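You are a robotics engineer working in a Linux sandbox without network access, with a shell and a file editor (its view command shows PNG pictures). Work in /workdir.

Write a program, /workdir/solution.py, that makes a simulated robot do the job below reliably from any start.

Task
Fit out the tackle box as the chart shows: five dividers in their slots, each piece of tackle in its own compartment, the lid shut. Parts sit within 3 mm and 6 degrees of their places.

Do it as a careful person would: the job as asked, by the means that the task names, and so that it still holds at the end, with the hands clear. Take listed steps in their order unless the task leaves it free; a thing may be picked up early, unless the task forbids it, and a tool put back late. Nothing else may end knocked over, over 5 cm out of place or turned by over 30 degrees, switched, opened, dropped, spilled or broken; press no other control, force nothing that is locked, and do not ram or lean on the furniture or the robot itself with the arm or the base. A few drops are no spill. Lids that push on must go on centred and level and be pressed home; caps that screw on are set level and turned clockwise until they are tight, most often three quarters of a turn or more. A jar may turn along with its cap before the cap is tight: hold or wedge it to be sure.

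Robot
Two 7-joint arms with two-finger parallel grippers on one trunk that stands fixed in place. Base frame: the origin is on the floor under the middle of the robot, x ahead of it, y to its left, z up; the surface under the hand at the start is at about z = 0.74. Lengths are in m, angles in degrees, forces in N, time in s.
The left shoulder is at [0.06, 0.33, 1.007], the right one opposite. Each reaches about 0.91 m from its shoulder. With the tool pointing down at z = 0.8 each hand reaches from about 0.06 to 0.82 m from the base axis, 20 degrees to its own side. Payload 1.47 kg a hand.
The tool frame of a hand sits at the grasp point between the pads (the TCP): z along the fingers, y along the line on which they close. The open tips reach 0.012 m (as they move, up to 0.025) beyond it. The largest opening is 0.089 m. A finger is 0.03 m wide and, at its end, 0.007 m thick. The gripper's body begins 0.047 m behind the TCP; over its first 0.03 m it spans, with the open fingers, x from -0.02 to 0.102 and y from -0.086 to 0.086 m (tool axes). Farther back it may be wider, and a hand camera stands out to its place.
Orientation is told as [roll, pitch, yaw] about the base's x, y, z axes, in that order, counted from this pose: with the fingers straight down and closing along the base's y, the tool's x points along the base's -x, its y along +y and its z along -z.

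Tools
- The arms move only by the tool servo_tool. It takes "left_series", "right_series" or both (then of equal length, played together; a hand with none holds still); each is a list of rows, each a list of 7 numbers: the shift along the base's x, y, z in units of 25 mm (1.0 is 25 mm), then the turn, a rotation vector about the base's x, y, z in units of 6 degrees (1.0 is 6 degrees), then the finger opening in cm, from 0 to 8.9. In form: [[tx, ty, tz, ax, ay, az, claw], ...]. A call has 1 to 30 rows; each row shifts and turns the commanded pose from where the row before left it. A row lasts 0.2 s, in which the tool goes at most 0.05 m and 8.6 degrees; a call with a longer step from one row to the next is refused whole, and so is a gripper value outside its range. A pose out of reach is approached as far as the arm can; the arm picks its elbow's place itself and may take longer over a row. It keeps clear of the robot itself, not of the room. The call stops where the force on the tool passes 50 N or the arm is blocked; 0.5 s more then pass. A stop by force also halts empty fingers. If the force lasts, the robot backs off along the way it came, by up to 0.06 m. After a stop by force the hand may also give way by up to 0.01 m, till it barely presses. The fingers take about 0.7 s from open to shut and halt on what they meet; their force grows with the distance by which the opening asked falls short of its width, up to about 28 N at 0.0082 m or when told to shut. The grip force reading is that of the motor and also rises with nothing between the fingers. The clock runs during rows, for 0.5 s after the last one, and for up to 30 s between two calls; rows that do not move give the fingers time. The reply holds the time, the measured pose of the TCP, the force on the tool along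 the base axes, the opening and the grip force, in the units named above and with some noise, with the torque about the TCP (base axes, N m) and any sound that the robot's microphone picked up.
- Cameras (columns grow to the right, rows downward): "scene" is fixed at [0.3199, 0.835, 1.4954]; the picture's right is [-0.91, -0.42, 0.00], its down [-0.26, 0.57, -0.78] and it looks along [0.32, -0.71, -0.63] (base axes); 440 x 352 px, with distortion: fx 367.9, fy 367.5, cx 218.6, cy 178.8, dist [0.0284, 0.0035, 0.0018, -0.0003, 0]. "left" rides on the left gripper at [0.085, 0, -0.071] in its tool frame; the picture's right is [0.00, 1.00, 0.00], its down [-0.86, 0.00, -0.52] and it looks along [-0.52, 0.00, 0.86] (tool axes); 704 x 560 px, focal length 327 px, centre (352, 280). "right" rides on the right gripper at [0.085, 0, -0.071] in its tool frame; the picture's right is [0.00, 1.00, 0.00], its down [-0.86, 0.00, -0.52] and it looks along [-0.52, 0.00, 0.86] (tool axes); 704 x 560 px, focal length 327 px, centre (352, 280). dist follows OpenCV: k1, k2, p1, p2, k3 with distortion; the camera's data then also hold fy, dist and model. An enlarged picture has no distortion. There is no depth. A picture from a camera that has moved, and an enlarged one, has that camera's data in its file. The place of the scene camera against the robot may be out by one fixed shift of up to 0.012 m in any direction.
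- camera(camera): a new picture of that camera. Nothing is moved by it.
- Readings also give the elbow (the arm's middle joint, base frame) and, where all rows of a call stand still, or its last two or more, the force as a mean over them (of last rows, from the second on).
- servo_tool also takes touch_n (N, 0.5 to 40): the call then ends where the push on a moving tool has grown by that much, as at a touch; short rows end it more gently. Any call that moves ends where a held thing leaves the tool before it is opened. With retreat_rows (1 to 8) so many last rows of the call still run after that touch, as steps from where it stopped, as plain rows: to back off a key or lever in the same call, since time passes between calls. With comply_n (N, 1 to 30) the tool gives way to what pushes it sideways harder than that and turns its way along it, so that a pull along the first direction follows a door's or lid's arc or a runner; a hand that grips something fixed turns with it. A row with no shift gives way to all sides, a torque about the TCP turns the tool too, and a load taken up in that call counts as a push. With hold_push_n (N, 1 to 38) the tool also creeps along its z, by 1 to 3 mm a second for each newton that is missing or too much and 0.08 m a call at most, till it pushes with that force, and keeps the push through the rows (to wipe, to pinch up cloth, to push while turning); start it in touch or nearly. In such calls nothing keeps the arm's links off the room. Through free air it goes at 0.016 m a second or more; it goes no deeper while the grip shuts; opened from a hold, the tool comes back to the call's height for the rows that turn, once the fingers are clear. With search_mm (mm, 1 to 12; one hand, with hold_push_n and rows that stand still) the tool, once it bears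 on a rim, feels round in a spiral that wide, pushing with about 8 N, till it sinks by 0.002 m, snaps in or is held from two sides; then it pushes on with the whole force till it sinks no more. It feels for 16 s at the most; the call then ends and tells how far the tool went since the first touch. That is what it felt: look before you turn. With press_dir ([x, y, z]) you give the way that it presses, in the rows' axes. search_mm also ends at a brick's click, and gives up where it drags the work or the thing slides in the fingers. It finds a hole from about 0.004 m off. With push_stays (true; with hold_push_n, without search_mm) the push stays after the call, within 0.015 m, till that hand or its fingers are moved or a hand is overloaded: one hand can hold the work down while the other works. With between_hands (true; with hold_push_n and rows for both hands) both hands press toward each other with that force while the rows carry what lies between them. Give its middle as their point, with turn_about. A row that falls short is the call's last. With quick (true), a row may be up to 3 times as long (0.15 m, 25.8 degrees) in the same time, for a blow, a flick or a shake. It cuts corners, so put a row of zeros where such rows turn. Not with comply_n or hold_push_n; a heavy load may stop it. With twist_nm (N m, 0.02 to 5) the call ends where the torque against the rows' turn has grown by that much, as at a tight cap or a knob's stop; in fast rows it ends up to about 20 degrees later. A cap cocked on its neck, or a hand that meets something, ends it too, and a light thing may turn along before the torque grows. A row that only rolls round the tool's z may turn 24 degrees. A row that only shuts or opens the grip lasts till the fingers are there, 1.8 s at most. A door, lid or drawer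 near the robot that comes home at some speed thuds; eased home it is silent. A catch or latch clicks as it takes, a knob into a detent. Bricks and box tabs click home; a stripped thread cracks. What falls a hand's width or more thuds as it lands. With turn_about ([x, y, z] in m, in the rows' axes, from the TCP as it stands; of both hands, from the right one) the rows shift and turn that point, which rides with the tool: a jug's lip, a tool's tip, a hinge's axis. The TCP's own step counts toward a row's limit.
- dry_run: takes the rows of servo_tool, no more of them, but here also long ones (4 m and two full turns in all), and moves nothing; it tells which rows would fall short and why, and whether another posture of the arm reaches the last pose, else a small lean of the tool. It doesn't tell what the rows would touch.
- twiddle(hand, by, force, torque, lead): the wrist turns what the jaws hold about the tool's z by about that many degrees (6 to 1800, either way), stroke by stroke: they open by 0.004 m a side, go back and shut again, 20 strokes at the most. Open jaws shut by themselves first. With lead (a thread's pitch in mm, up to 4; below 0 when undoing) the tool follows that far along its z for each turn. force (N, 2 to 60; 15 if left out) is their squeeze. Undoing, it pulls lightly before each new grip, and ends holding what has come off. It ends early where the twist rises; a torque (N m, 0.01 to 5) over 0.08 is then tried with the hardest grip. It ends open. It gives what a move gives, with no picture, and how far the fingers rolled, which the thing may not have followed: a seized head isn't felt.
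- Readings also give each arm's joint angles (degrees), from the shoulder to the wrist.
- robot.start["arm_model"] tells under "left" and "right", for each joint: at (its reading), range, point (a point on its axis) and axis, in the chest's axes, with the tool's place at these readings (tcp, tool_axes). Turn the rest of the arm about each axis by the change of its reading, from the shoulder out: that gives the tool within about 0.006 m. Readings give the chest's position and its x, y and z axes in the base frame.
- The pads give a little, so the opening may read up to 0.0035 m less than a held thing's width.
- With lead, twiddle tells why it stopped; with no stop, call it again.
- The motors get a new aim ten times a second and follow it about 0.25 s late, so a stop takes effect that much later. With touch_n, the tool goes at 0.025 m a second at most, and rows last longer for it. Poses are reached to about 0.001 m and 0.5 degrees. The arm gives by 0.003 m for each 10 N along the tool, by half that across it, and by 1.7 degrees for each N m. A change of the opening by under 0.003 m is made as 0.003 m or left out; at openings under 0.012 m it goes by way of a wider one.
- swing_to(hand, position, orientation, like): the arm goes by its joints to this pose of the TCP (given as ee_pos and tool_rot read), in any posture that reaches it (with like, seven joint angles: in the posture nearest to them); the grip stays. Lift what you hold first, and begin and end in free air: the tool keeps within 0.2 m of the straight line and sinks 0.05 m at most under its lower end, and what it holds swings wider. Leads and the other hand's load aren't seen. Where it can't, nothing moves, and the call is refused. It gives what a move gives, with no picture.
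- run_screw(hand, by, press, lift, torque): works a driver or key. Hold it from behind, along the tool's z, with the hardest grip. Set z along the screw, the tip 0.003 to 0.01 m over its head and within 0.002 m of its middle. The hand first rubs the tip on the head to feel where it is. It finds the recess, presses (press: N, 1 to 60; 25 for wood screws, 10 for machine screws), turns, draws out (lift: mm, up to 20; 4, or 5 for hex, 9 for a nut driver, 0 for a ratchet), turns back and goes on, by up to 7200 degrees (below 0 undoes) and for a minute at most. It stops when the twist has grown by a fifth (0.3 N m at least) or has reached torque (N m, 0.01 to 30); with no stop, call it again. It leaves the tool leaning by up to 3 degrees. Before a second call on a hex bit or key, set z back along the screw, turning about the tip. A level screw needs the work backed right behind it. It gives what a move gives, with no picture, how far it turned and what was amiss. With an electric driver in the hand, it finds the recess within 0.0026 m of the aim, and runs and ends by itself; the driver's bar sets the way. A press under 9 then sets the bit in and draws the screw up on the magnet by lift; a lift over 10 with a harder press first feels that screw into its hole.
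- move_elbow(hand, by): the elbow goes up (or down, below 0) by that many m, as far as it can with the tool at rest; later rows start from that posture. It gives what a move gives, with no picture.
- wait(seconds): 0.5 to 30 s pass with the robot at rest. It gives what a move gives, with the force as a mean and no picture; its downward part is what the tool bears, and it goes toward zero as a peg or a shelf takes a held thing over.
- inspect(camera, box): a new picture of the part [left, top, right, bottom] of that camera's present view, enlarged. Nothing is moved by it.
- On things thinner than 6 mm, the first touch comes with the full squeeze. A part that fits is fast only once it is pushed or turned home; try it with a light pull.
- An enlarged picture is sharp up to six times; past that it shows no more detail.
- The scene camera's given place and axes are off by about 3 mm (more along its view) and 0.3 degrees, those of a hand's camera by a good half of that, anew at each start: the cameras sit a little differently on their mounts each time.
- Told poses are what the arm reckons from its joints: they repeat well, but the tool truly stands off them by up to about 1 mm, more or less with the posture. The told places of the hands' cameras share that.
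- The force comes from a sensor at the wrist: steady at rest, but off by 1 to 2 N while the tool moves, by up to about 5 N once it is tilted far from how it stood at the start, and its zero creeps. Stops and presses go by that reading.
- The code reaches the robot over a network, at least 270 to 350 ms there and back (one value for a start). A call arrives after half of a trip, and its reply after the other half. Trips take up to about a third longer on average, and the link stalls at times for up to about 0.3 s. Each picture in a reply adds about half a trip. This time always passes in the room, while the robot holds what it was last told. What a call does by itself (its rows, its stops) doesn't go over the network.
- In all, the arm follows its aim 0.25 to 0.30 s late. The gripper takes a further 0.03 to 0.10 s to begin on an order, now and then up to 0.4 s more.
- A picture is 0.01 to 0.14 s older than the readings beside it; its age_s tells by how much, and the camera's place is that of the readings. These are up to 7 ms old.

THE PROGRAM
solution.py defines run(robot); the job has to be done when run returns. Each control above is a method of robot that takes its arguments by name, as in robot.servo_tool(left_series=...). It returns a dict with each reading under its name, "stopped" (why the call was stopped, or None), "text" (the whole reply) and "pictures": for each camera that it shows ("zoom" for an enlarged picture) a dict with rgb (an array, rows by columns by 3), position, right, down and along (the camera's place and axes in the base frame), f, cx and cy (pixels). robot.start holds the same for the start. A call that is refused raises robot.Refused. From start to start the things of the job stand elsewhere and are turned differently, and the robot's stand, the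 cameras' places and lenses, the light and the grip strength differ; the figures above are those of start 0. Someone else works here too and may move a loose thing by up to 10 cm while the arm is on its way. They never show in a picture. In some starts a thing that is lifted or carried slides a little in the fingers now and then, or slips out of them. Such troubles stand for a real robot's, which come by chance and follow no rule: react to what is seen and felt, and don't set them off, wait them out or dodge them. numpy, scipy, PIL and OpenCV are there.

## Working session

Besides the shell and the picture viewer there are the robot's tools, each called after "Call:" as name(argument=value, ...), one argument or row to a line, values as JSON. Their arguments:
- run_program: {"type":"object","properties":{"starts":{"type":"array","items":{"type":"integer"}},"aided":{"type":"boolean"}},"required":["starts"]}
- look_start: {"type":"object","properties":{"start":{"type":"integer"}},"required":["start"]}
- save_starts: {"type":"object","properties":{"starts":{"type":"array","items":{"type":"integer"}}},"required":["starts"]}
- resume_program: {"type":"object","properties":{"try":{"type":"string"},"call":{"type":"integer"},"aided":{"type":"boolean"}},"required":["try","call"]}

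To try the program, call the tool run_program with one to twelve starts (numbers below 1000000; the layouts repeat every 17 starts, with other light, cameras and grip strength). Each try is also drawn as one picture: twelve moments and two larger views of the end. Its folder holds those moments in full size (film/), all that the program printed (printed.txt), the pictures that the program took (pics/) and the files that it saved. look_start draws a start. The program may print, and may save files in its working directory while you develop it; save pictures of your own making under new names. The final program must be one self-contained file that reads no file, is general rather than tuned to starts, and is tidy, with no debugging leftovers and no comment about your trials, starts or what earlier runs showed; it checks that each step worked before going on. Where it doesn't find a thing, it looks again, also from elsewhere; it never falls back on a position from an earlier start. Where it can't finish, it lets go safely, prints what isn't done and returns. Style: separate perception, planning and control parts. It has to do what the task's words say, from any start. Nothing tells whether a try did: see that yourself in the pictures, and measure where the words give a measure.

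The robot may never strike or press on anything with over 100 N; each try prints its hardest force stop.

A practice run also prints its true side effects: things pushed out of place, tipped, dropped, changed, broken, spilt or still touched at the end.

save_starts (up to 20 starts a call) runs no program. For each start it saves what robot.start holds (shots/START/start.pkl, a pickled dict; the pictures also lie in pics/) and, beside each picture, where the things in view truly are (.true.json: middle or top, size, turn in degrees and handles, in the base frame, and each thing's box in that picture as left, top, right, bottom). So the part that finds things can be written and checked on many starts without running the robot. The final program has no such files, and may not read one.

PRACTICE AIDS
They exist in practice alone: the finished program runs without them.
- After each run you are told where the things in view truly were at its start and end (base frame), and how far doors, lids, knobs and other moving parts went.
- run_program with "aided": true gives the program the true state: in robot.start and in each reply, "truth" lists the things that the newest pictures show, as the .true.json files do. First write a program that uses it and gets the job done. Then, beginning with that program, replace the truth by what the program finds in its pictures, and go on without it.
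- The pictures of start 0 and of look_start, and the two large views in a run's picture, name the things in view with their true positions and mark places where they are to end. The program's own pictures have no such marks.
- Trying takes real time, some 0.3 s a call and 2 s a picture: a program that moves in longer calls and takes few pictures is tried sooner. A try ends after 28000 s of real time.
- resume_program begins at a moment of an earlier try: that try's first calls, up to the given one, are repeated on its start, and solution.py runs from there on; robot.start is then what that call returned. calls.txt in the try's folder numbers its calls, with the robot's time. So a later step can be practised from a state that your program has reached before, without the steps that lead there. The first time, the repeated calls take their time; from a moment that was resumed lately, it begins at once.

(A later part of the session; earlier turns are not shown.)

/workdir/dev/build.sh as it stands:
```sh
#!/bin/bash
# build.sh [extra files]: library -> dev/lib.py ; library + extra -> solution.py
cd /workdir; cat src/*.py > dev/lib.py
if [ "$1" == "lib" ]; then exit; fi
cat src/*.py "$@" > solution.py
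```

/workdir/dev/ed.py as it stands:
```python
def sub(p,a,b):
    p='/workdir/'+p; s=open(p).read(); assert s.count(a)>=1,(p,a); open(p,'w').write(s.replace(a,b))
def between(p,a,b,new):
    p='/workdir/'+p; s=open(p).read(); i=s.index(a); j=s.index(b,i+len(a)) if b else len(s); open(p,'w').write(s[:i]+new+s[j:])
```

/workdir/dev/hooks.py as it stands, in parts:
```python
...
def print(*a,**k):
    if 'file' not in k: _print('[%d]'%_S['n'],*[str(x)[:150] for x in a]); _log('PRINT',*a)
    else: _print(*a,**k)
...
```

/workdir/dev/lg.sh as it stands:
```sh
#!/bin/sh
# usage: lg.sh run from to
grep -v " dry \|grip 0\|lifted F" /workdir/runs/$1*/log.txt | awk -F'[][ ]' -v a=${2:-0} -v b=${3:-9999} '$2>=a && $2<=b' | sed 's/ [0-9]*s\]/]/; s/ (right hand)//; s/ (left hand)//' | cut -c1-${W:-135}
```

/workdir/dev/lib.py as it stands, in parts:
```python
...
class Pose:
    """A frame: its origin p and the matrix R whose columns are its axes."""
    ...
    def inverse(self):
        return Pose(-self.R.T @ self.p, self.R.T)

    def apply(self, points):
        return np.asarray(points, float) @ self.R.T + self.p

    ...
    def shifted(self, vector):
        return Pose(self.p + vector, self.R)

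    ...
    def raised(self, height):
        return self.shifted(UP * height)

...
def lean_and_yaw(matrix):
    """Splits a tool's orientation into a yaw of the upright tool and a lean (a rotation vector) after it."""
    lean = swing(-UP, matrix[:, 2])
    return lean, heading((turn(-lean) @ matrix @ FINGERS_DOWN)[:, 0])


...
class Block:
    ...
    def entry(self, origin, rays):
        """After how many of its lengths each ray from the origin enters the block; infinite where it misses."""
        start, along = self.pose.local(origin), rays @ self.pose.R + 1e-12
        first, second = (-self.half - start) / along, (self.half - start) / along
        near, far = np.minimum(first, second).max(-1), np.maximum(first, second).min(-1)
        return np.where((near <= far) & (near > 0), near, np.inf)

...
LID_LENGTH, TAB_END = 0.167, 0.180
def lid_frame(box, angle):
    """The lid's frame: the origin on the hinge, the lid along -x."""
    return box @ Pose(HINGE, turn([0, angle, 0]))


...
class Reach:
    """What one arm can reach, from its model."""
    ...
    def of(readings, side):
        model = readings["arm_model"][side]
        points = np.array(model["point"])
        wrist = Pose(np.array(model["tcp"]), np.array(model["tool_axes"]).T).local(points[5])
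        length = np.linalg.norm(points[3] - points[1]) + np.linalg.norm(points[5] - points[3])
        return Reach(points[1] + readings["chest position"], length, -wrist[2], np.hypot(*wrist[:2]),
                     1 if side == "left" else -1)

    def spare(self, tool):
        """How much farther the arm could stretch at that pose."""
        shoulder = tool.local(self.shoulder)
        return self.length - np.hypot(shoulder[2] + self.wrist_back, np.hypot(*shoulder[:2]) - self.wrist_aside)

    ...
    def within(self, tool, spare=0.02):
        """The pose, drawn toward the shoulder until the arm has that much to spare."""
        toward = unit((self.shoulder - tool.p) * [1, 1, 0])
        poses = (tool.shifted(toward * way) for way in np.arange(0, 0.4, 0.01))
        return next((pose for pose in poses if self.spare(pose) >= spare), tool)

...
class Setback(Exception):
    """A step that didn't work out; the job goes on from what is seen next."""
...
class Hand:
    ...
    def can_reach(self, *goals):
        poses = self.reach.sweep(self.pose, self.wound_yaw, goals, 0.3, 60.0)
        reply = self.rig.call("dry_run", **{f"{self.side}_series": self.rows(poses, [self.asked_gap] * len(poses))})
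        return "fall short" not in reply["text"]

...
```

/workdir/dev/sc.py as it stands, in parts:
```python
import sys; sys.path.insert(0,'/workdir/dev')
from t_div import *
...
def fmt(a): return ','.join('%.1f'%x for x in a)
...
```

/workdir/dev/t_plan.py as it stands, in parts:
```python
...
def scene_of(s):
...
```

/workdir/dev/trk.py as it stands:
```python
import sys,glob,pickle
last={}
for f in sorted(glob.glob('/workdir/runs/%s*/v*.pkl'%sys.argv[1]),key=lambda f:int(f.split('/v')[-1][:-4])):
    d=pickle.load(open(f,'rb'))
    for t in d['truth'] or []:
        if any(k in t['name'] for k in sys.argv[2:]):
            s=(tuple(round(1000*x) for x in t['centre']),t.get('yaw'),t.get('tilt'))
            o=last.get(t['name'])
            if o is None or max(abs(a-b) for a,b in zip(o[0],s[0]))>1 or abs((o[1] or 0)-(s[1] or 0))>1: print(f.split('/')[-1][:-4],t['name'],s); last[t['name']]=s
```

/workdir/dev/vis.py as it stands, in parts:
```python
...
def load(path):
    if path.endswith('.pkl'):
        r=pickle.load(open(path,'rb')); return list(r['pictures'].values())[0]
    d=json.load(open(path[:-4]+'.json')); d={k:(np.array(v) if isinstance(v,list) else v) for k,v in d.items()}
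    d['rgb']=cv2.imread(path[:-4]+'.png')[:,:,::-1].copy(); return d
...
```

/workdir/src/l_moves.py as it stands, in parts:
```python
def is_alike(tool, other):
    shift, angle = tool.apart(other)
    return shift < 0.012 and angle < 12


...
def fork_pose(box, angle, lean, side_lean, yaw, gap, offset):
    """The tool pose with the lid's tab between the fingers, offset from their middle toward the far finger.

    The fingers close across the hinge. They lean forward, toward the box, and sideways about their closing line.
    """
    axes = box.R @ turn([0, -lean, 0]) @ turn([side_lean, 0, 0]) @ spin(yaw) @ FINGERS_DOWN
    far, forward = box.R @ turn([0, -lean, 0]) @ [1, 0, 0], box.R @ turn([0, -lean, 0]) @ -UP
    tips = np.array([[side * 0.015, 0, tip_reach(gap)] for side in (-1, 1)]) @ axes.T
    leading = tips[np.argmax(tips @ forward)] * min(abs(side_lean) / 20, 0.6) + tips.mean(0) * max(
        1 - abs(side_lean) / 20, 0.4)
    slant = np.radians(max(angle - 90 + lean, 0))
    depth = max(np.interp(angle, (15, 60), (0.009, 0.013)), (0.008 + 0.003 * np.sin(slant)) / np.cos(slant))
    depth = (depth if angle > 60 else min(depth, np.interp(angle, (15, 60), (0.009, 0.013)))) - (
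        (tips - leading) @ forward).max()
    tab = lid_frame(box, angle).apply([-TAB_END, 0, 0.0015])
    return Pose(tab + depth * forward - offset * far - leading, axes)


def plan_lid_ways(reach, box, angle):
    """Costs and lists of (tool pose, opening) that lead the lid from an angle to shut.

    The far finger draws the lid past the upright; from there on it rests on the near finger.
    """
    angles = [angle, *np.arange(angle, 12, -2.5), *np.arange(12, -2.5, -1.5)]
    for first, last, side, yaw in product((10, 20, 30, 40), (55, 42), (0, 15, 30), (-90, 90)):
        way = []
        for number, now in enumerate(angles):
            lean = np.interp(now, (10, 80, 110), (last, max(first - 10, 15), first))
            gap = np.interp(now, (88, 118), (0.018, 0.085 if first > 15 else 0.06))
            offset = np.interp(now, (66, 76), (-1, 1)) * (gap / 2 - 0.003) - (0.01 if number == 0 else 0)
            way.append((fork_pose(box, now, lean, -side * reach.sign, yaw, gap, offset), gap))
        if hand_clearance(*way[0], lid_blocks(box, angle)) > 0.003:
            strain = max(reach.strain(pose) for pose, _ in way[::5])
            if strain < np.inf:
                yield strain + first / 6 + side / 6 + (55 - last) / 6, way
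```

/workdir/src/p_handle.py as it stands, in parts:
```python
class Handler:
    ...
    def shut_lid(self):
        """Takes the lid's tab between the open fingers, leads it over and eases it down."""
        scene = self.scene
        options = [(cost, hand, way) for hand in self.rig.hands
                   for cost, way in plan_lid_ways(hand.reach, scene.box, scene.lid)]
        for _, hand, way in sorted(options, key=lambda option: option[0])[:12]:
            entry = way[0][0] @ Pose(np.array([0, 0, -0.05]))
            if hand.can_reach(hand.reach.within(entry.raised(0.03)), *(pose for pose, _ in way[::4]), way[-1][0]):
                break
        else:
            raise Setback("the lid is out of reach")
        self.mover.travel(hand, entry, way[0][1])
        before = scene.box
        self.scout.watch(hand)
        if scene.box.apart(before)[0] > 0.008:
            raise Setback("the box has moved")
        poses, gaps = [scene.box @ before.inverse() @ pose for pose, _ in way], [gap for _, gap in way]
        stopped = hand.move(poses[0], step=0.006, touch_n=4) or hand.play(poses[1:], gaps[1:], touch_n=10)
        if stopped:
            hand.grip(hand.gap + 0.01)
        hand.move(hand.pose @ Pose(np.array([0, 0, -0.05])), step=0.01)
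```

```bash
cd /workdir; python3 - <<'E'
import sys; sys.path.insert(0,'/workdir/dev')
from ed import *
between('src/l_moves.py','''    slant = np.radians(max(angle - 90 + lean, 0))
''','''    tab = lid_frame(box, angle).apply([-TAB_END, 0, 0.0015])
''','''    depth = np.interp(angle, (15, 60), (0.009, 0.013)) + np.interp(angle + lean, (130, 145, 155), (0, 0.005, 0.012))
    depth -= ((tips - leading) @ forward).max()
''')
sub('src/l_moves.py','''    The fingers close across the hinge. They lean forward, toward the box, and sideways about their closing line.
''','''    The fingers close across the hinge. They lean forward, toward the box, and sideways about their closing line. The
    more squarely they point at the lid, the farther they have to reach past the tab to get behind it.
''')
sub('src/l_moves.py','product((10, 20, 30, 40), (55, 42)','product((10, 20, 30), (55, 42)')
sub('src/l_moves.py','strain + first / 6 + side / 6','strain + (first / 10) ** 2 + side / 6')
sub('src/p_handle.py','''            entry = way[0][0] @ Pose(np.array([0, 0, -0.05]))
            if hand.can_reach(hand.reach.within(entry.raised(0.03)), *(pose for pose, _ in way[::4]), way[-1][0]):
                break
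        else:
            raise Setback("the lid is out of reach")
''','''            entry = way[0][0] @ Pose(np.array([0, 0, -0.05]))
            if not any(is_alike(entry, tool) for tool in self.failed) and hand.can_reach(
                    hand.reach.within(entry.raised(0.03)), *(pose for pose, _ in way[::4]), way[-1][0]):
                break
        else:
            self.failed.clear()
            raise Setback("the lid is out of reach")
        self.failed.append(entry)
''')
sub('src/p_handle.py','sorted(options, key=lambda option: option[0])[:12]:','sorted(options, key=lambda option: option[0])[:24]:')
E
sed -n 104,112p src/l_moves.py; dev/build.sh lib; cat > dev/t_lid.py <<'E'
import sys; sys.path.insert(0,'dev')
from sc import *
from t_plan import scene_of
import pickle
for s in range(17):
    st=pickle.load(open('shots/%d/start.pkl'%s,'rb')); sc=scene_of(s)
    for dx in (0,0.05,.1):
        box=sc.box.shifted([dx,0,0]); o=[(c,side,w,r) for side in('left','right') for r in [Reach.of(st,side)] for c,w in plan_lid_ways(r,box,125.)]
        if not o: print('  none',end=''); continue
        c,side,w,r=min(o,key=lambda o:o[0]); l=lean_and_yaw((box.inverse()@w[0][0]).R)[0]
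        print('%2d'%s if dx==0 else '',fmt(box.p[:2]*1000),round(box.yaw),side[0],'%.1f'%c,'%.0f,%.0f'%tuple(l[:2]),'sp',round(1000*min(r.spare(p) for p,_ in w)),'n',len(o),end=' |')
    print()
E
python3 dev/t_lid.py
```

```text
    far, forward = box.R @ turn([0, -lean, 0]) @ [1, 0, 0], box.R @ turn([0, -lean, 0]) @ -UP
    tips = np.array([[side * 0.015, 0, tip_reach(gap)] for side in (-1, 1)]) @ axes.T
    leading = tips[np.argmax(tips @ forward)] * min(abs(side_lean) / 20, 0.6) + tips.mean(0) * max(
        1 - abs(side_lean) / 20, 0.4)
    depth = np.interp(angle, (15, 60), (0.009, 0.013)) + np.interp(angle + lean, (130, 145, 155), (0, 0.005, 0.012))
    depth -= ((tips - leading) @ forward).max()
    tab = lid_frame(box, angle).apply([-TAB_END, 0, 0.0015])
    return Pose(tab + depth * forward - offset * far - leading, axes)

 0 630.0,5.0 -4 r 9.6 31,-18 sp 31 n 32 |  none  none
 1 592.0,-21.0 0 r 5.1 0,-20 sp 28 n 48 | 642.0,-21.0 0 r 11.5 31,-18 sp 18 n 24 |  none
 2 518.0,13.0 5 l 1.0 0,-10 sp 44 n 72 | 568.0,13.0 5 l 4.0 -0,-20 sp 48 n 60 | 618.0,13.0 5 l 7.2 -15,-20 sp 30 n 36 |
 3 540.0,51.0 13 l 1.0 0,-10 sp 50 n 64 | 590.0,51.0 13 l 3.5 -15,-10 sp 37 n 48 | 640.0,51.0 13 l 6.6 -15,-20 sp 34 n 24 |
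 4 533.0,57.0 6 l 1.0 0,-10 sp 51 n 64 | 583.0,57.0 6 l 3.9 -15,-10 sp 32 n 52 | 633.0,57.0 6 l 6.9 -15,-20 sp 32 n 20 |
 5 492.0,32.0 2 l 1.0 -0,-10 sp 72 n 72 | 542.0,32.0 2 l 2.0 -0,-10 sp 29 n 68 | 592.0,32.0 2 l 4.2 0,-20 sp 34 n 48 |
 6 619.0,-33.0 -13 r 6.1 30,-9 sp 34 n 36 | 669.0,-33.0 -13 r 10.4 31,-18 sp 26 n 12 |  none
 7 539.0,-85.0 2 r 1.0 -0,-10 sp 49 n 64 | 589.0,-85.0 2 r 4.0 0,-20 sp 55 n 44 | 639.0,-85.0 2 r 8.2 15,-20 sp 24 n 20 |
 8 623.0,-16.0 1 r 9.1 15,-20 sp 18 n 36 |  none  none
 9 645.0,-85.0 -11 r 6.5 15,-20 sp 36 n 24 | 695.0,-85.0 -11 r 14.4 16,-29 sp 16 n 8 |  none
10 481.0,-6.0 -3 l 1.0 -0,-10 sp 57 n 72 | 531.0,-6.0 -3 r 2.1 -0,-10 sp 28 n 72 | 581.0,-6.0 -3 r 4.4 0,-20 sp 32 n 56 |
11 638.0,-3.0 -3 r 10.7 31,-18 sp 24 n 20 |  none  none
12 570.0,17.0 -3 l 4.0 0,-20 sp 43 n 64 | 620.0,17.0 -3 l 9.0 -15,-20 sp 18 n 40 |  none
13 635.0,70.0 -9 l 9.0 0,-30 sp 37 n 28 |  none  none
14 541.0,23.0 7 l 1.6 -0,-10 sp 31 n 68 | 591.0,23.0 7 l 4.1 0,-20 sp 34 n 52 | 641.0,23.0 7 l 9.0 -31,-18 sp 36 n 24 |
15 631.0,-41.0 -20 r 6.0 30,-9 sp 45 n 28 | 681.0,-41.0 -20 r 9.3 31,-18 sp 33 n 12 |  none
16 593.0,-33.0 1 r 4.5 -0,-20 sp 31 n 48 | 643.0,-33.0 1 r 11.5 31,-18 sp 18 n 20 |  none
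```

```bash
cd /workdir; grep -h "box moved" runs/*/printed.txt | sort | uniq -c; grep -l "box moved" runs/*/printed.txt; grep -h "has moved" runs/*/printed.txt | sed 's/\[[0-9]*\]//' | sort | uniq -c; W=150 dev/lg.sh 029_start13 110 300
```

```text
      1 [169] box moved 4,-8,-0
      1 [555] box moved -5,4,0
      1 depth 0.008 tcp [-2.14699705e-05 -9.89967442e-02  1.72667125e-02] box moved [-7.53929245e-04 -9.72906887e-03 -1.26284735e-05] 0.5736598049430481 thick 0.013929465531327987
      1 depth 0.016 tcp [0.00013655 0.09989426 0.00887934] box moved [-0.0006045   0.01014967  0.00022728] -0.5678663044423482 thick 0.013452471790709412
      1 depth 0.022 tcp [ 0.00054571 -0.09888112  0.00345207] box moved [-1.41760508e-03 -1.07020050e-02 -7.76195085e-05] 0.27450803588844996 thick 0.015012487401065245
      1 depth 0.027 tcp [ 0.00049013  0.09888933 -0.00127032] box moved [-0.00039588  0.0090761  -0.00017349] -0.5961153246822752 thick 0.013382408780374503
      1 depth 0.031 tcp [ 0.00029389 -0.09916509 -0.00659683] box moved [-0.00104757 -0.01052743  0.00024167] 0.3885025290871591 thick 0.014555281963187592
runs/004_start5/printed.txt
runs/025_start15/printed.txt
runs/025_start4/printed.txt
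     14  Setback: the divider has moved.
     11  Setback: the float has moved.
      4  Setback: the sinker has moved.
[110] picked gap 0.0028
[116] in_hand True err -0,-1,-0 yaw -2 tilt 0/0 moved 1.7mm 1.4deg gap 0.0028
[117] let go 633,106,783 y173 l0 drop 0 F [-0.1, 0.4, 0.1]
[123] slot (1, 2) True err -2,-1,-0 yaw 0 tilt 0/0
[124] choose divider 0s left 623,396,791 y-179 l0 open 21/3.0 -> 585,149,783 y173 l0 drop 0 shift 0
[126] confirm True m0.77 err -1,1,1 yaw 0 tilt 0/0
[131]   reply ['stopped in row 6: the held thing left the tool; the commanded pose is now the measured one']
[131] PRINT Setback: the divider slipped out.
[137] inspect True divider m0.79 err -1,-1,1 yaw -0 tilt 0/0  [134, 137]
[138] choose divider 0s left 634,394,791 y180 l0 open 21/3.0 -> 585,149,783 y173 l0 drop 0 shift 0
[140] confirm True m0.75 err -1,-1,1 yaw -0 tilt 0/0
[145] picked gap 0.0028
[149] in_hand True err -0,-1,1 yaw -1 tilt 0/0 moved 1.4mm 0.4deg gap 0.0028
[150]   reply ["stopped in row 25: the force on the tool changed by as much as was asked; the commanded pose now lies on the row's l
[150] let go 585,150,783 y173 l0 drop 2 F [0.1, 0.0, 1.0]
[156] slot (0, 1) True err -1,-1,-0 yaw 0 tilt 0/0
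[162] inspect True minnow m0.89 err -1,-1,0 yaw -0 tilt 0/0  [159, 162]
[164] choose minnow 3s left 456,-261,769 y-120 l8 open 31/12.6 -> 683,85,777 y-97 l11 drop 5 shift 2
[166] confirm True m0.89 err -2,-3,0 yaw 1 tilt 0/0
[171] picked gap 0.0112
[180] in_hand True err 1,-3,-1 yaw 2 tilt 7/8 moved 0.0mm 0.0deg gap 0.0112
[181] let go 681,85,773 y-97 l11 drop 0 F [-0.5, 0.2, 1.1]
[190] inspect True minnow m0.75 err 0,-3,-1 yaw -0 tilt 0/0 OFF 1,0 y-5 [186, 190]
[197] inspect True pencil m0.87 err 1,1,0 yaw 179 tilt 0/0  [193, 197]
[201] choose pencil 5s right 588,-119,779 y90 l0 open 34/15.5 -> 669,-34,777 y-96 l7 drop 6 shift 3
[203] confirm True m0.89 err 0,1,0 yaw 179 tilt 0/0
[208] picked gap 0.0143
[214] in_hand True err -1,0,-1 yaw -179 tilt 7/7 moved 0.0mm 0.0deg gap 0.0143
[215] let go 669,-35,773 y-98 l7 drop 2 F [0.8, 0.7, -0.2]
[223] inspect True pencil m0.83 err -0,2,-0 yaw 179 tilt 0/0 OFF 2,4 y-3 [220, 223]
[229] inspect True crank m0.90 err -1,1,0 yaw 1 tilt 0/0  [226, 229]
[230] choose crank 1s right 579,-305,779 y-88 l0 open 39/20.6 -> 636,123,777 y-98 l7 drop 10 shift 5
[232] confirm True m0.91 err -0,1,0 yaw 1 tilt 0/0
[238] PRINT Setback: the fingers missed the crank.
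[244] inspect True crank m0.88 err -1,1,0 yaw -1 tilt 0/0  [241, 244]
[246] unwound right -21,-30,-2,139,-1,70,-163
[247] choose crank 4s right 584,-253,779 y-90 l0 open 39/20.6 -> 636,123,777 y-98 l7 drop 10 shift 5
[249] confirm True m0.89 err -1,1,0 yaw -0 tilt 0/0
[254] picked gap 0.0199
[256] PRINT Setback: the crank can't be put down as it sits in the fingers.
[258] let go 497,55,766 y-96 l0 drop 0 F [-0.2, -0.3, 2.1]
[260] PRINT set down crank 500,80,748
[270] survey right False cra 0.82 pop 0.89 sin 0.74 bea 0.85 flo 0.77 lea 0.87 board 615,-211,746 rack 624,316,746
[276] inspect True crank m0.92 err -2,-0,0 yaw 1 tilt 0/0  [273, 276]
[280] choose crank 5s left 496,58,767 y-97 l0 open 40/22.1 -> 635,123,781 y-97 l0 drop 10 shift 2
[282] confirm True m0.92 err -2,-0,0 yaw 1 tilt 0/0
[287] picked gap 0.0207
[293] in_hand True err 0,-1,-1 yaw 2 tilt 1/0 moved 0.0mm 0.0deg gap 0.0207
[294]   reply ["stopped in row 7: the force on the tool changed by as much as was asked; the commanded pose now lies on the row's li
[299] in_hand True err 0,-1,-0 yaw 2 tilt 0/1 moved 0.0mm 0.0deg gap 0.0207
[300] let go 635,121,780 y-96 l0 drop 9 F [-0.4, 0.9, 0.1]
```

```bash
cd /workdir; W=150 dev/lg.sh 029_start18 120 160;  W=150 dev/lg.sh 029_start18 225 275; W=150 dev/lg.sh 029_start18 365 520; python3 dev/trk.py 029_start18 "divider board"; python3 dev/trk.py 029_start13 "divider board"
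```

```text
[123] in_hand True err 2,-0,-0 yaw 0 tilt 1/0 moved 1.0mm 1.0deg gap 0.0027
[124] let go 591,16,784 y179 l1 drop 1 F [-0.3, 0.4, 1.9]
[130] slot (1, 2) True err 1,1,-0 yaw 0 tilt 0/0
[131] choose divider 0s left 567,300,791 y-180 l0 open 21/3.0 -> 537,55,783 y179 l0 drop 0 shift 0
[133] confirm True m0.85 err 2,0,1 yaw 0 tilt 0/0
[138]   reply ['stopped in row 6: the held thing left the tool; the commanded pose is now the measured one']
[138] PRINT Setback: the divider slipped out.
[144] inspect True divider m0.69 err 2,-0,-0 yaw 6 tilt 0/10  [141, 144]
[145] choose divider 0s left 574,298,791 y-174 l0 open 21/3.0 -> 537,55,783 y179 l0 drop 0 shift 0
[147] confirm True m0.59 err 2,0,-0 yaw 7 tilt 0/10
[152] picked gap 0.0027
[156] in_hand True err 2,-0,1 yaw -0 tilt 1/1 moved 1.7mm 1.6deg gap 0.0027
[157]   reply ["stopped in row 25: the force on the tool changed by as much as was asked; the commanded pose now lies on the row's l
[157] let go 536,54,783 y179 l1 drop 2 F [0.1, 0.2, 0.3]
[233] inspect True crank m0.82 err -0,1,-0 yaw 1 tilt 0/0 OFF 0,-2 y-6 [230, 233]
[240] inspect True popper m0.92 err 0,1,0 yaw -1 tilt 0/0  [237, 240]
[241] choose popper 1s right 547,-474,770 y37 l8 open 19/14.3 -> 583,-71,774 y-91 l8 drop 0 shift 0
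[243] confirm True m0.94 err 0,1,0 yaw -1 tilt 0/0
[246]   reply ["stopped in row 7: the force on the tool changed by as much as was asked; the commanded pose now lies on the row's l
[248] PRINT Setback: the fingers were blocked at the popper.
[255] inspect True popper m0.92 err 1,1,0 yaw -1 tilt 0/0  [251, 255]
[256] choose popper 1s right 547,-474,770 y-143 l8 open 19/14.3 -> 583,-71,774 y89 l8 drop 0 shift 0
[258] confirm True m0.94 err 0,1,0 yaw -0 tilt 0/0
[263] picked gap 0.0133
[269] in_hand True err 1,1,0 yaw -2 tilt 0/0 moved 0.0mm 0.0deg gap 0.0133
[270] let go 585,-71,775 y88 l8 drop 0 F [0.5, 0.0, 1.7]
[369] inspect True float m0.73 err -1,-3,-1 yaw -0 tilt 7/19 OFF -2,-3 y-1 [366, 369]
[375] inspect True leader spool m0.86 err 2,1,6 yaw 0 tilt 0/19  [372, 375]
[376] choose leader spool 0s right 695,-416,782 y-120 l0 open 60/42.0 -> 529,-96,774 y-1 l0 drop 0 shift 0
[378] confirm True m0.88 err 2,3,6 yaw 0 tilt 0/19
[384] PRINT Setback: the fingers missed the leader spool.
[390] inspect True leader spool m0.90 err -1,0,0 yaw 0 tilt 0/0  [387, 390]
[391] choose leader spool 0s right 715,-429,770 y165 l0 open 60/42.0 -> 529,-96,774 y-1 l0 drop 0 shift 0
[393] confirm True m0.92 err -1,0,0 yaw 0 tilt 0/0
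[398] picked gap 0.0417
[402] in_hand True err -1,1,-0 yaw 0 tilt 0/1 moved 0.0mm 0.0deg gap 0.0417
[403] let go 531,-96,774 y-2 l0 drop -0 F [0.6, 0.0, 0.2]
[415] survey right False min 0.85 lea 0.89 board 565,-334,746 rack 567,220,746
[422] inspect True leader spool m0.89 err -1,-0,4 yaw 0 tilt 39/0 OFF -1,-0 y152 [418, 422]
[422] choose leader spool 0s None
[422] choose leader spool 0s None
[422] choose leader spool 1s None
[422] choose leader spool 1s None
[429]   reply ["stopped in row 8: the force on the tool changed by as much as was asked; the commanded pose now lies on the row's l
[431] PRINT drag leader spool True 12 528,-123,840 y0 l15 9s
[438] inspect True leader spool m0.85 err 1,2,-0 yaw 0 tilt 0/0 OFF -0,1 y-86 [434, 438]
[444] inspect True minnow m0.88 err 1,-1,0 yaw -0 tilt 0/0  [441, 444]
[444] choose minnow 2s None
[447] choose minnow 4s right 425,-358,772 y104 l13 open 27/20.1 -> 456,-3,772 y90 l13 drop 0 shift 0
[449] confirm True m0.90 err 1,-0,0 yaw -1 tilt 0/0
[454] picked gap 0.0201
[456]   reply ["stopped in row 6: the force on the tool changed by as much as was asked; the commanded pose now lies on the row's l
[456] let go 456,-4,773 y90 l13 drop 0 F [0.6, -0.2, 0.6]
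[458] PRINT set down minnow 460,-20,748
[464] inspect True minnow m0.89 err -1,0,0 yaw 0 tilt 0/0  [461, 464]
[468] choose minnow 6s right 459,-55,767 y-91 l0 open 31/12.6 -> 637,-2,772 y-91 l7 drop 2 shift 0
[470] confirm True m0.88 err 0,1,0 yaw 0 tilt 0/0
[475] picked gap 0.0124
[481] in_hand True err 1,1,0 yaw 1 tilt 7/7 moved 0.0mm 0.0deg gap 0.0124
[482] let go 636,-0,771 y-91 l7 drop 1 F [0.4, -0.2, 0.3]
[490] inspect True minnow m0.73 err 0,-1,-0 yaw -1 tilt 0/0 OFF 1,-2 y-3 [487, 490]
[496] slot (0, 1) True err 0,1,-0 yaw -0 tilt 0/0
[496] slot (0, 4) True err -1,1,-0 yaw -1 tilt 0/0
[496] slot (1, 2) True err -0,1,-0 yaw -1 tilt 0/0
[496] slot (1, 5) True err -1,2,-0 yaw -1 tilt 0/0
[496] slot (2, 3) True err -1,0,-0 yaw -0 tilt 0/0
[500] lid 124.5 []
[508]   reply ['heard: click']
[514] lid 1.0 [-0.0]
v006 divider board ((565, 220, 750), -90.0, 0)
v154 divider board ((579, 218, 750), -81.0, 0)
v003 divider board ((625, 316, 750), -89.0, 0)
v147 divider board ((624, 313, 750), -90.0, 0)
```

```bash
cd /workdir; sed -n 175,424p src/k_scene.py
```

```text
    load: Load
    opening: float

    @property
    def way_in(self):
        return most_downward(self.tool.R[:, 1])


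@dataclass(frozen=True, eq=False)
class Rest:
    """A pose in which a thing may be left, from which heights it may be let go, and how far along x it may be off."""
    pose: Pose
    cost: float
    drops: tuple
    leeway: float = 0.0


@dataclass(frozen=True, eq=False)
class Release:
    """Where to let go of a thing for a rest; it is then above that rest by the drop and beside it by the shift."""
    rest: Rest
    tool: Pose
    drop: float
    shift: np.ndarray


COST_LIMIT = 52.0
GENTLE_DROP, SNUG_DROP = 0.012, 0.0095
TURNING_HOLDS = (Hold(0.0055), Hold(0.0055, 0.009, 0, 1), Hold(0.0055, -0.009, 0, 1))
PLAYS = ((0.0045, 9), (0.007, 5), (0.012, 2), (0.018, 0))  # By how much open fingers clear a thing, and its cost.
PAD = grid(np.linspace(-PAD_HALF, PAD_HALF, 61), [0.0], np.linspace(-0.012, 0, 13))


def most_downward(closing):
    return unit(closing * closing[2] - UP)


def closing_lines(thing):
    """The directions along which the fingers may close on a thing, each with the pose to go by and the holds."""
    kind, pose = thing.kind, thing.pose
    if kind.form == "plate":
        by_edges = tuple(Hold(0.0013, place, 0, 2) for place in (-0.01, 0.01, 0.0))
        lines = [(pose.R[:, 1], kind.holds)] if abs(pose.R[2, 1]) < 0.8 else []
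        lines += [(line, by_edges) for line in pose.R.T[::2] if abs(line[2]) < 0.55 and abs(pose.R[2, 1]) > 0.3]
        return [(sign * line, pose, holds) for line, holds in lines for sign in (-1, 1)]
    axis = pose.R[:, 0 if kind.form == "long" else 2]
    upright = abs(axis[2]) > 0.7
    level = unit(cross(axis, [0, 1, 0] if upright else UP))
    lines = [turn(axis * angle) @ level for angle in range(0, 360, 15 if upright else 10)]
    if kind.form == "long":
        return [(line, pose, kind.holds) for line in lines if abs(line[2]) < 0.55]
    stands = axis[2] > 0.7 or (upright and kind is SPOOL)

    def rolled(line):
        return Pose(pose.p, np.column_stack([cross(line, axis), line, axis]))

    by_ends = [(sign * axis, rolled(level), (Hold(0.004, 0, 0, 3),)) for sign in (-1, 1) if abs(axis[2]) < 0.4]
    return by_ends + [(line, rolled(line), kind.holds if stands else TURNING_HOLDS)
                      for line in lines if abs(line[2]) < 0.55]


def tips_at(pose, axes, hold):
    """The tool's axes at the middle between the finger tips, placed for a hold on a thing."""
    line, pad = axes[:, 1], PAD @ axes.T
    along, down = min(pose.R.T, key=lambda axis: abs(axis[2]) + 5 * abs(axis @ line)), most_downward(line)
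    if hold.side:
        corner = PAD_HALF * axes[:, 0] * -np.sign(hold.side * along @ axes[:, 0])
        return Pose(pose.p + hold.place * along - corner + hold.bite / (axes[:, 2] @ down) * axes[:, 2], axes)
    depth = pad @ down
    chord = (pad @ along)[depth > depth.max() - 0.003]
    return Pose(pose.p + (hold.place - (chord.max() + chord.min()) / 2) * along + (hold.bite - depth.max()) * down, axes)


def grasp_at(kind, pose, tips, hold, obstacles):
    """The cost of the best grasp with the finger tips about as given, and that grasp; None where there's no room."""
    skin, down = tips.local(pose.apply(kind.skin)), most_downward(tips.R[:, 1])
    between = skin[(np.abs(skin[:, 0]) <= PAD_HALF) & (skin[:, 2] <= 0), 1]
    if len(between) < 4:
        return None
    width, thin = np.ptp(between), kind is DIVIDER and hold not in kind.holds
    asides = (0,) if hold.side or thin else (0, -0.004, 0.004, -0.008, 0.008)
    shorts = (0, 0.0015, 0.003)[:2 if hold.side else 3] if hold.bite > 0.005 and kind is not SINKER else (0,)
    near, margin = nearby(obstacles, tips.p, 0.07), 0.0001 if thin else 0.0012

    def has_room(tool, play):
        return all(is_clear(finger_points(tool.shifted(-back * down), gap), near, margin / (2 if 0 < play < 0.005 else 1))
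                   for back, gap in ((0, width + 1.15 * play), (0.015, width + 1.15 * play)))

    options = []
    for aside, short in product(asides, shorts):
        cost = abs(aside) * 300 + short * 1500
        tool = tips.shifted(tips.R @ [aside, 0, -tip_reach(width)] - short * down)
        if all(cost < option[0] for option in options) and has_room(tool, 0.0):
            options += [(cost + extra, play, tool) for play, extra in takewhile(lambda way: has_room(tool, way[0]), PLAYS)]
    if not options:
        return None
    cost, play, tool = min(options, key=lambda option: option[0])
    room = min(clearance(body_points(tool.shifted(-back * down), gap), obstacles, 0.015)
               for back, gap in ((0, width + play), (0.065, max(width + play, 0.05))))
    grasp = Grasp(tool, Load(kind, tool.inverse() @ pose, width), width + play)
    return (cost + 300 * (0.015 - room), grasp) if room > 0.005 else None


def release_at(reach, load, rest, obstacles):
    """The cost of letting go as near to a rest as the hand has room for, and that release; None where it has none."""
    lowest = rest.pose @ load.pose.inverse()
    if reach.strain(lowest.raised(0.04)) == np.inf:
        return None
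    near, options = nearby(obstacles, lowest.p, 0.06), []

    margins = ((load.width, 0.0004),) if load.kind in SNUG else ((load.width, 0.001), (load.opening, 0.0005))

    def fits(tool):
        return (all(is_clear(finger_points(tool.raised(up), gap), near, margin)
                    for up, (gap, margin) in product((0, 0.008, 0.016), margins))
                and is_clear(body_points(tool, load.opening), obstacles, 0.004))

    for slide in (0, 0.0015, -0.0015, 0.003, -0.003, 0.0038, 0.005, -0.005, 0.007):
        shift, cost = slide * unit(rest.pose.R[:, 0] * [1, 1, 0] + 1e-9), (slide / 0.002) ** 2
        if abs(slide) > rest.leeway or any(cost >= option[0] for option in options):
            continue
        if fits(lowest.shifted(shift).raised(rest.drops[1])):
            drop = next(drop for drop in (*np.arange(*rest.drops, 0.0015), rest.drops[1])
                        if fits(lowest.shifted(shift).raised(drop)))
            options.append((cost + (drop / 0.004) ** 2, Release(rest, lowest.shifted(shift).raised(drop), drop, shift)))
    if not options:
        return None
    cost, release = min(options, key=lambda option: option[0])
    room = clearance(body_points(release.tool, load.opening), obstacles, 0.01)
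    cost += reach.strain(release.tool.raised(0.03)) + 300 * (0.01 - room)
    return (cost, release) if cost < np.inf else None


def in_order(options, work_out, patience=25):
    """Yields (cost, result), cheap ones first; work_out gives an option's further cost and its result, or None."""
    ready = []
    for number, (cost, *option) in enumerate(sorted(options, key=lambda option: option[0])):
        while ready and (ready[0][0] <= cost or len(ready) >= patience):
            yield heapq.heappop(ready)[::2]
        worked = work_out(*option) if cost < COST_LIMIT else None
        if worked:
            heapq.heappush(ready, (cost + worked[0], number, worked[1]))
    yield from (entry[::2] for entry in sorted(ready))


def plan_releases(reach, load, rests, obstacles):
    """The ways, best first, to leave a load in one of the rests."""
    return in_order([(rest.cost + lean_cost(rest.pose.R[2] @ load.pose.R[2]), rest) for rest in rests],
                    lambda rest: release_at(reach, load, rest, obstacles))


def approaches(reach, thing):
    """The ways to come at a thing: each one's cost, the thing's pose to go by, the finger tips' pose and the hold."""
    pitches = (0, -8, 8, -16, 16, -24, 24, -34, 34, -45, 45, -52, 52)
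    for (line, pose, holds), pitch in product(closing_lines(thing), pitches):
        along = turn(line * pitch) @ most_downward(line)
        for hold in holds:
            tips = tips_at(pose, np.column_stack([cross(line, along), line, along]), hold)
            cost = reach.strain(tips.shifted(0.03 * UP - 0.025 * along)) + lean_cost(along[2]) + 18 * line[2] ** 2
            if cost < COST_LIMIT:
                yield cost + hold.cost, pose, tips, hold


def plan_grasps(reach, thing, obstacles):
    """The easy grasps of a thing by each of its holds, best first, wherever it is to go."""
    ways = sorted(approaches(reach, thing), key=lambda way: way[0])
    options = [way for hold in {way[3] for way in ways} for way in islice((one for one in ways if one[3] == hold), 8)]
    return in_order(options, lambda *approach: grasp_at(thing.kind, *approach, obstacles))


def plan_transfers(reach, thing, rests, obstacles):
    """The pairs of a grasp and a release, best first, that bring a thing to one of the rests."""
    near, options = nearby(obstacles, thing.pose.p, 0.3), []
    ups, rest_costs = np.reshape([rest.pose.R[2] for rest in rests], (-1, 3)), [rest.cost for rest in rests]
    for cost, pose, tips, hold in approaches(reach, thing):
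        costs = cost + lean_cost(ups @ pose.R.T @ tips.R[:, 2]) + rest_costs
        options += [(costs[index], (pose, tips, hold), rests[index]) for index in np.flatnonzero(costs < COST_LIMIT)]

    @lru_cache(maxsize=None)
    def grasp_for(approach):
        return grasp_at(thing.kind, *approach, near)

    def work_out(approach, rest):
        grasp = grasp_for(approach)
        release = grasp and release_at(reach, grasp[1].load, rest, obstacles)
        return release and (grasp[0] + release[0], (grasp[1], release[1]))

    return in_order(options, work_out)


def compartment_rests(box, cell, kind, rough=False):
    """The ways to lie in a compartment as the chart shows it; if rough, any way up and let go from the rim's height."""
    if kind.form == "long":
        turns = [(0.15 * abs(roll) + (pitch / 4) ** 2,
                  spin(90 * cell.head) @ turn([0, kind.pitch + pitch, 0]) @ turn([roll, 0, 0]))
                 for roll, pitch in product((0, -7, 7, -18, 18) if rough else (0, -7, 7), (0, -7, 7))]
    else:
        sides = (0, 180) if kind is SPOOL else range(0, 360, 90) if rough else (0,)
        turns = [(3 * (roll != pitch), spin(yaw) @ turn([roll, pitch, 0]) @ turn([0, side, 0]))
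                 for yaw, side in product(range(0, 360, 90), sides)
                 for roll, pitch in ((0, 0), (7, 0), (-7, 0), (0, 7), (0, -7))]
    leeway = cell.half[1] - kind.half[0] - 0.0015 if kind.form == "long" else 0.0
    drops = (SNUG_DROP if kind in SNUG else 0.0, 0.034 if rough else GENTLE_DROP)
    return [Rest(kind.resting(box @ Pose(cell.middle, axes), FLOOR_Z + 0.0005), cost, drops, leeway)
            for cost, axes in turns]


def slot_rests(box, lane, slot):
    return [Rest(divider_seat(box, lane, slot) @ Pose(R=turn([over, 0, 0]) @ spin(yaw)), 0.0, (0.0, GENTLE_DROP))
            for over, yaw in product((0, 180), (0, 180))]


def table_turns(scene, kind, start, righting):
    """The costs and the orientations, in the box's axes, of the ways in which a thing may be set on the table.

    One move turns a thing over by a quarter at most. When righting, it has to end upright or more so than it starts;
    a squat thing that is left on the edge of its base drops onto that base.
    """
    if kind.form == "long":
        head = 90 * scene.chart.compartments[kind].head
        return [(abs(yaw) / 20 + (pitch / 6) ** 2 + abs(roll) / 6,
                 spin(head + yaw) @ turn([0, kind.pitch + pitch, 0]) @ turn([roll, 0, 0]))
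                for yaw, pitch, roll in product((0, -45, 45, -90, 90, 180), (0, -12, 12), (0, -12, 12))]
    sides = [*range(0, 360, 90), *((-28, -14, 14, 28) if righting and kind in (TUB, SINKER) else ())]
    tilts = [turn([0, side, 0]) @ spin(90 * (kind is DIVIDER)) for side in sides]
    upright = abs if kind in (SPOOL, DIVIDER) else float
    return [(abs(wrap(yaw, 180)) / (45 if abs(tilt[2, 2]) < 0.5 else 180)
             + min(2, 4 * np.sqrt(1 - upright(tilt[2, 2]))) * (1 if abs(tilt[2, 2]) < 0.5 else 3), spin(yaw) @ tilt)
            for tilt, yaw in product(tilts, range(0, 360, 30))
            if not righting or upright(tilt[2, 2]) > min(upright(start.R[2, 2]) + 0.5, 0.85)]


def table_rests(scene, kind, start, apart_from=None, righting=False):
    """Rests on bare parts of the table, preferably in front of the box, where both hands can get at a thing."""
    obstacles, ideal = scene.obstacles(apart_from)[1:], scene.box.apply([-BOX_HALF[0] - 0.045, 0, -BOX_HEIGHT])
    spots = np.pad(grid(*(np.arange(low, high, 0.01) for low, high in WORK_AREA.T)), ((0, 0), (0, 1)))
    spots = spots[scene.room(spots) > 0.03] + TABLE_Z * UP
    costs = (np.linalg.norm(spots - ideal, axis=1) + 0.4 * np.linalg.norm(spots - start.p, axis=1)
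             - 2 * np.minimum(scene.room(spots), 0.055))
    chosen = []
    for spot in spots[np.argsort(costs)]:
        if (len(chosen) < 4 and all(np.linalg.norm(spot - other) > 0.07 for other in chosen)
                and is_clear(spot + UP * np.array([[0.005], [0.06], [0.12]]), obstacles, 0.04)):
            chosen.append(spot)
    rests = [Rest(kind.resting(Pose(spot, scene.box.R @ axes), TABLE_Z), cost + 1.5 * number,
                  (0.0, 0.0 if kind is DIVIDER and abs(axes[2, 1]) < 0.5 else 0.006))
             for (number, spot), (cost, axes) in product(enumerate(chosen), table_turns(scene, kind, start, righting))]
    return [rest for rest in rests for points in [rest.pose.apply(kind.rough_skin)]
            if scene.room(points).min() > 0.015 and is_clear(points, obstacles, 0.02)]
```

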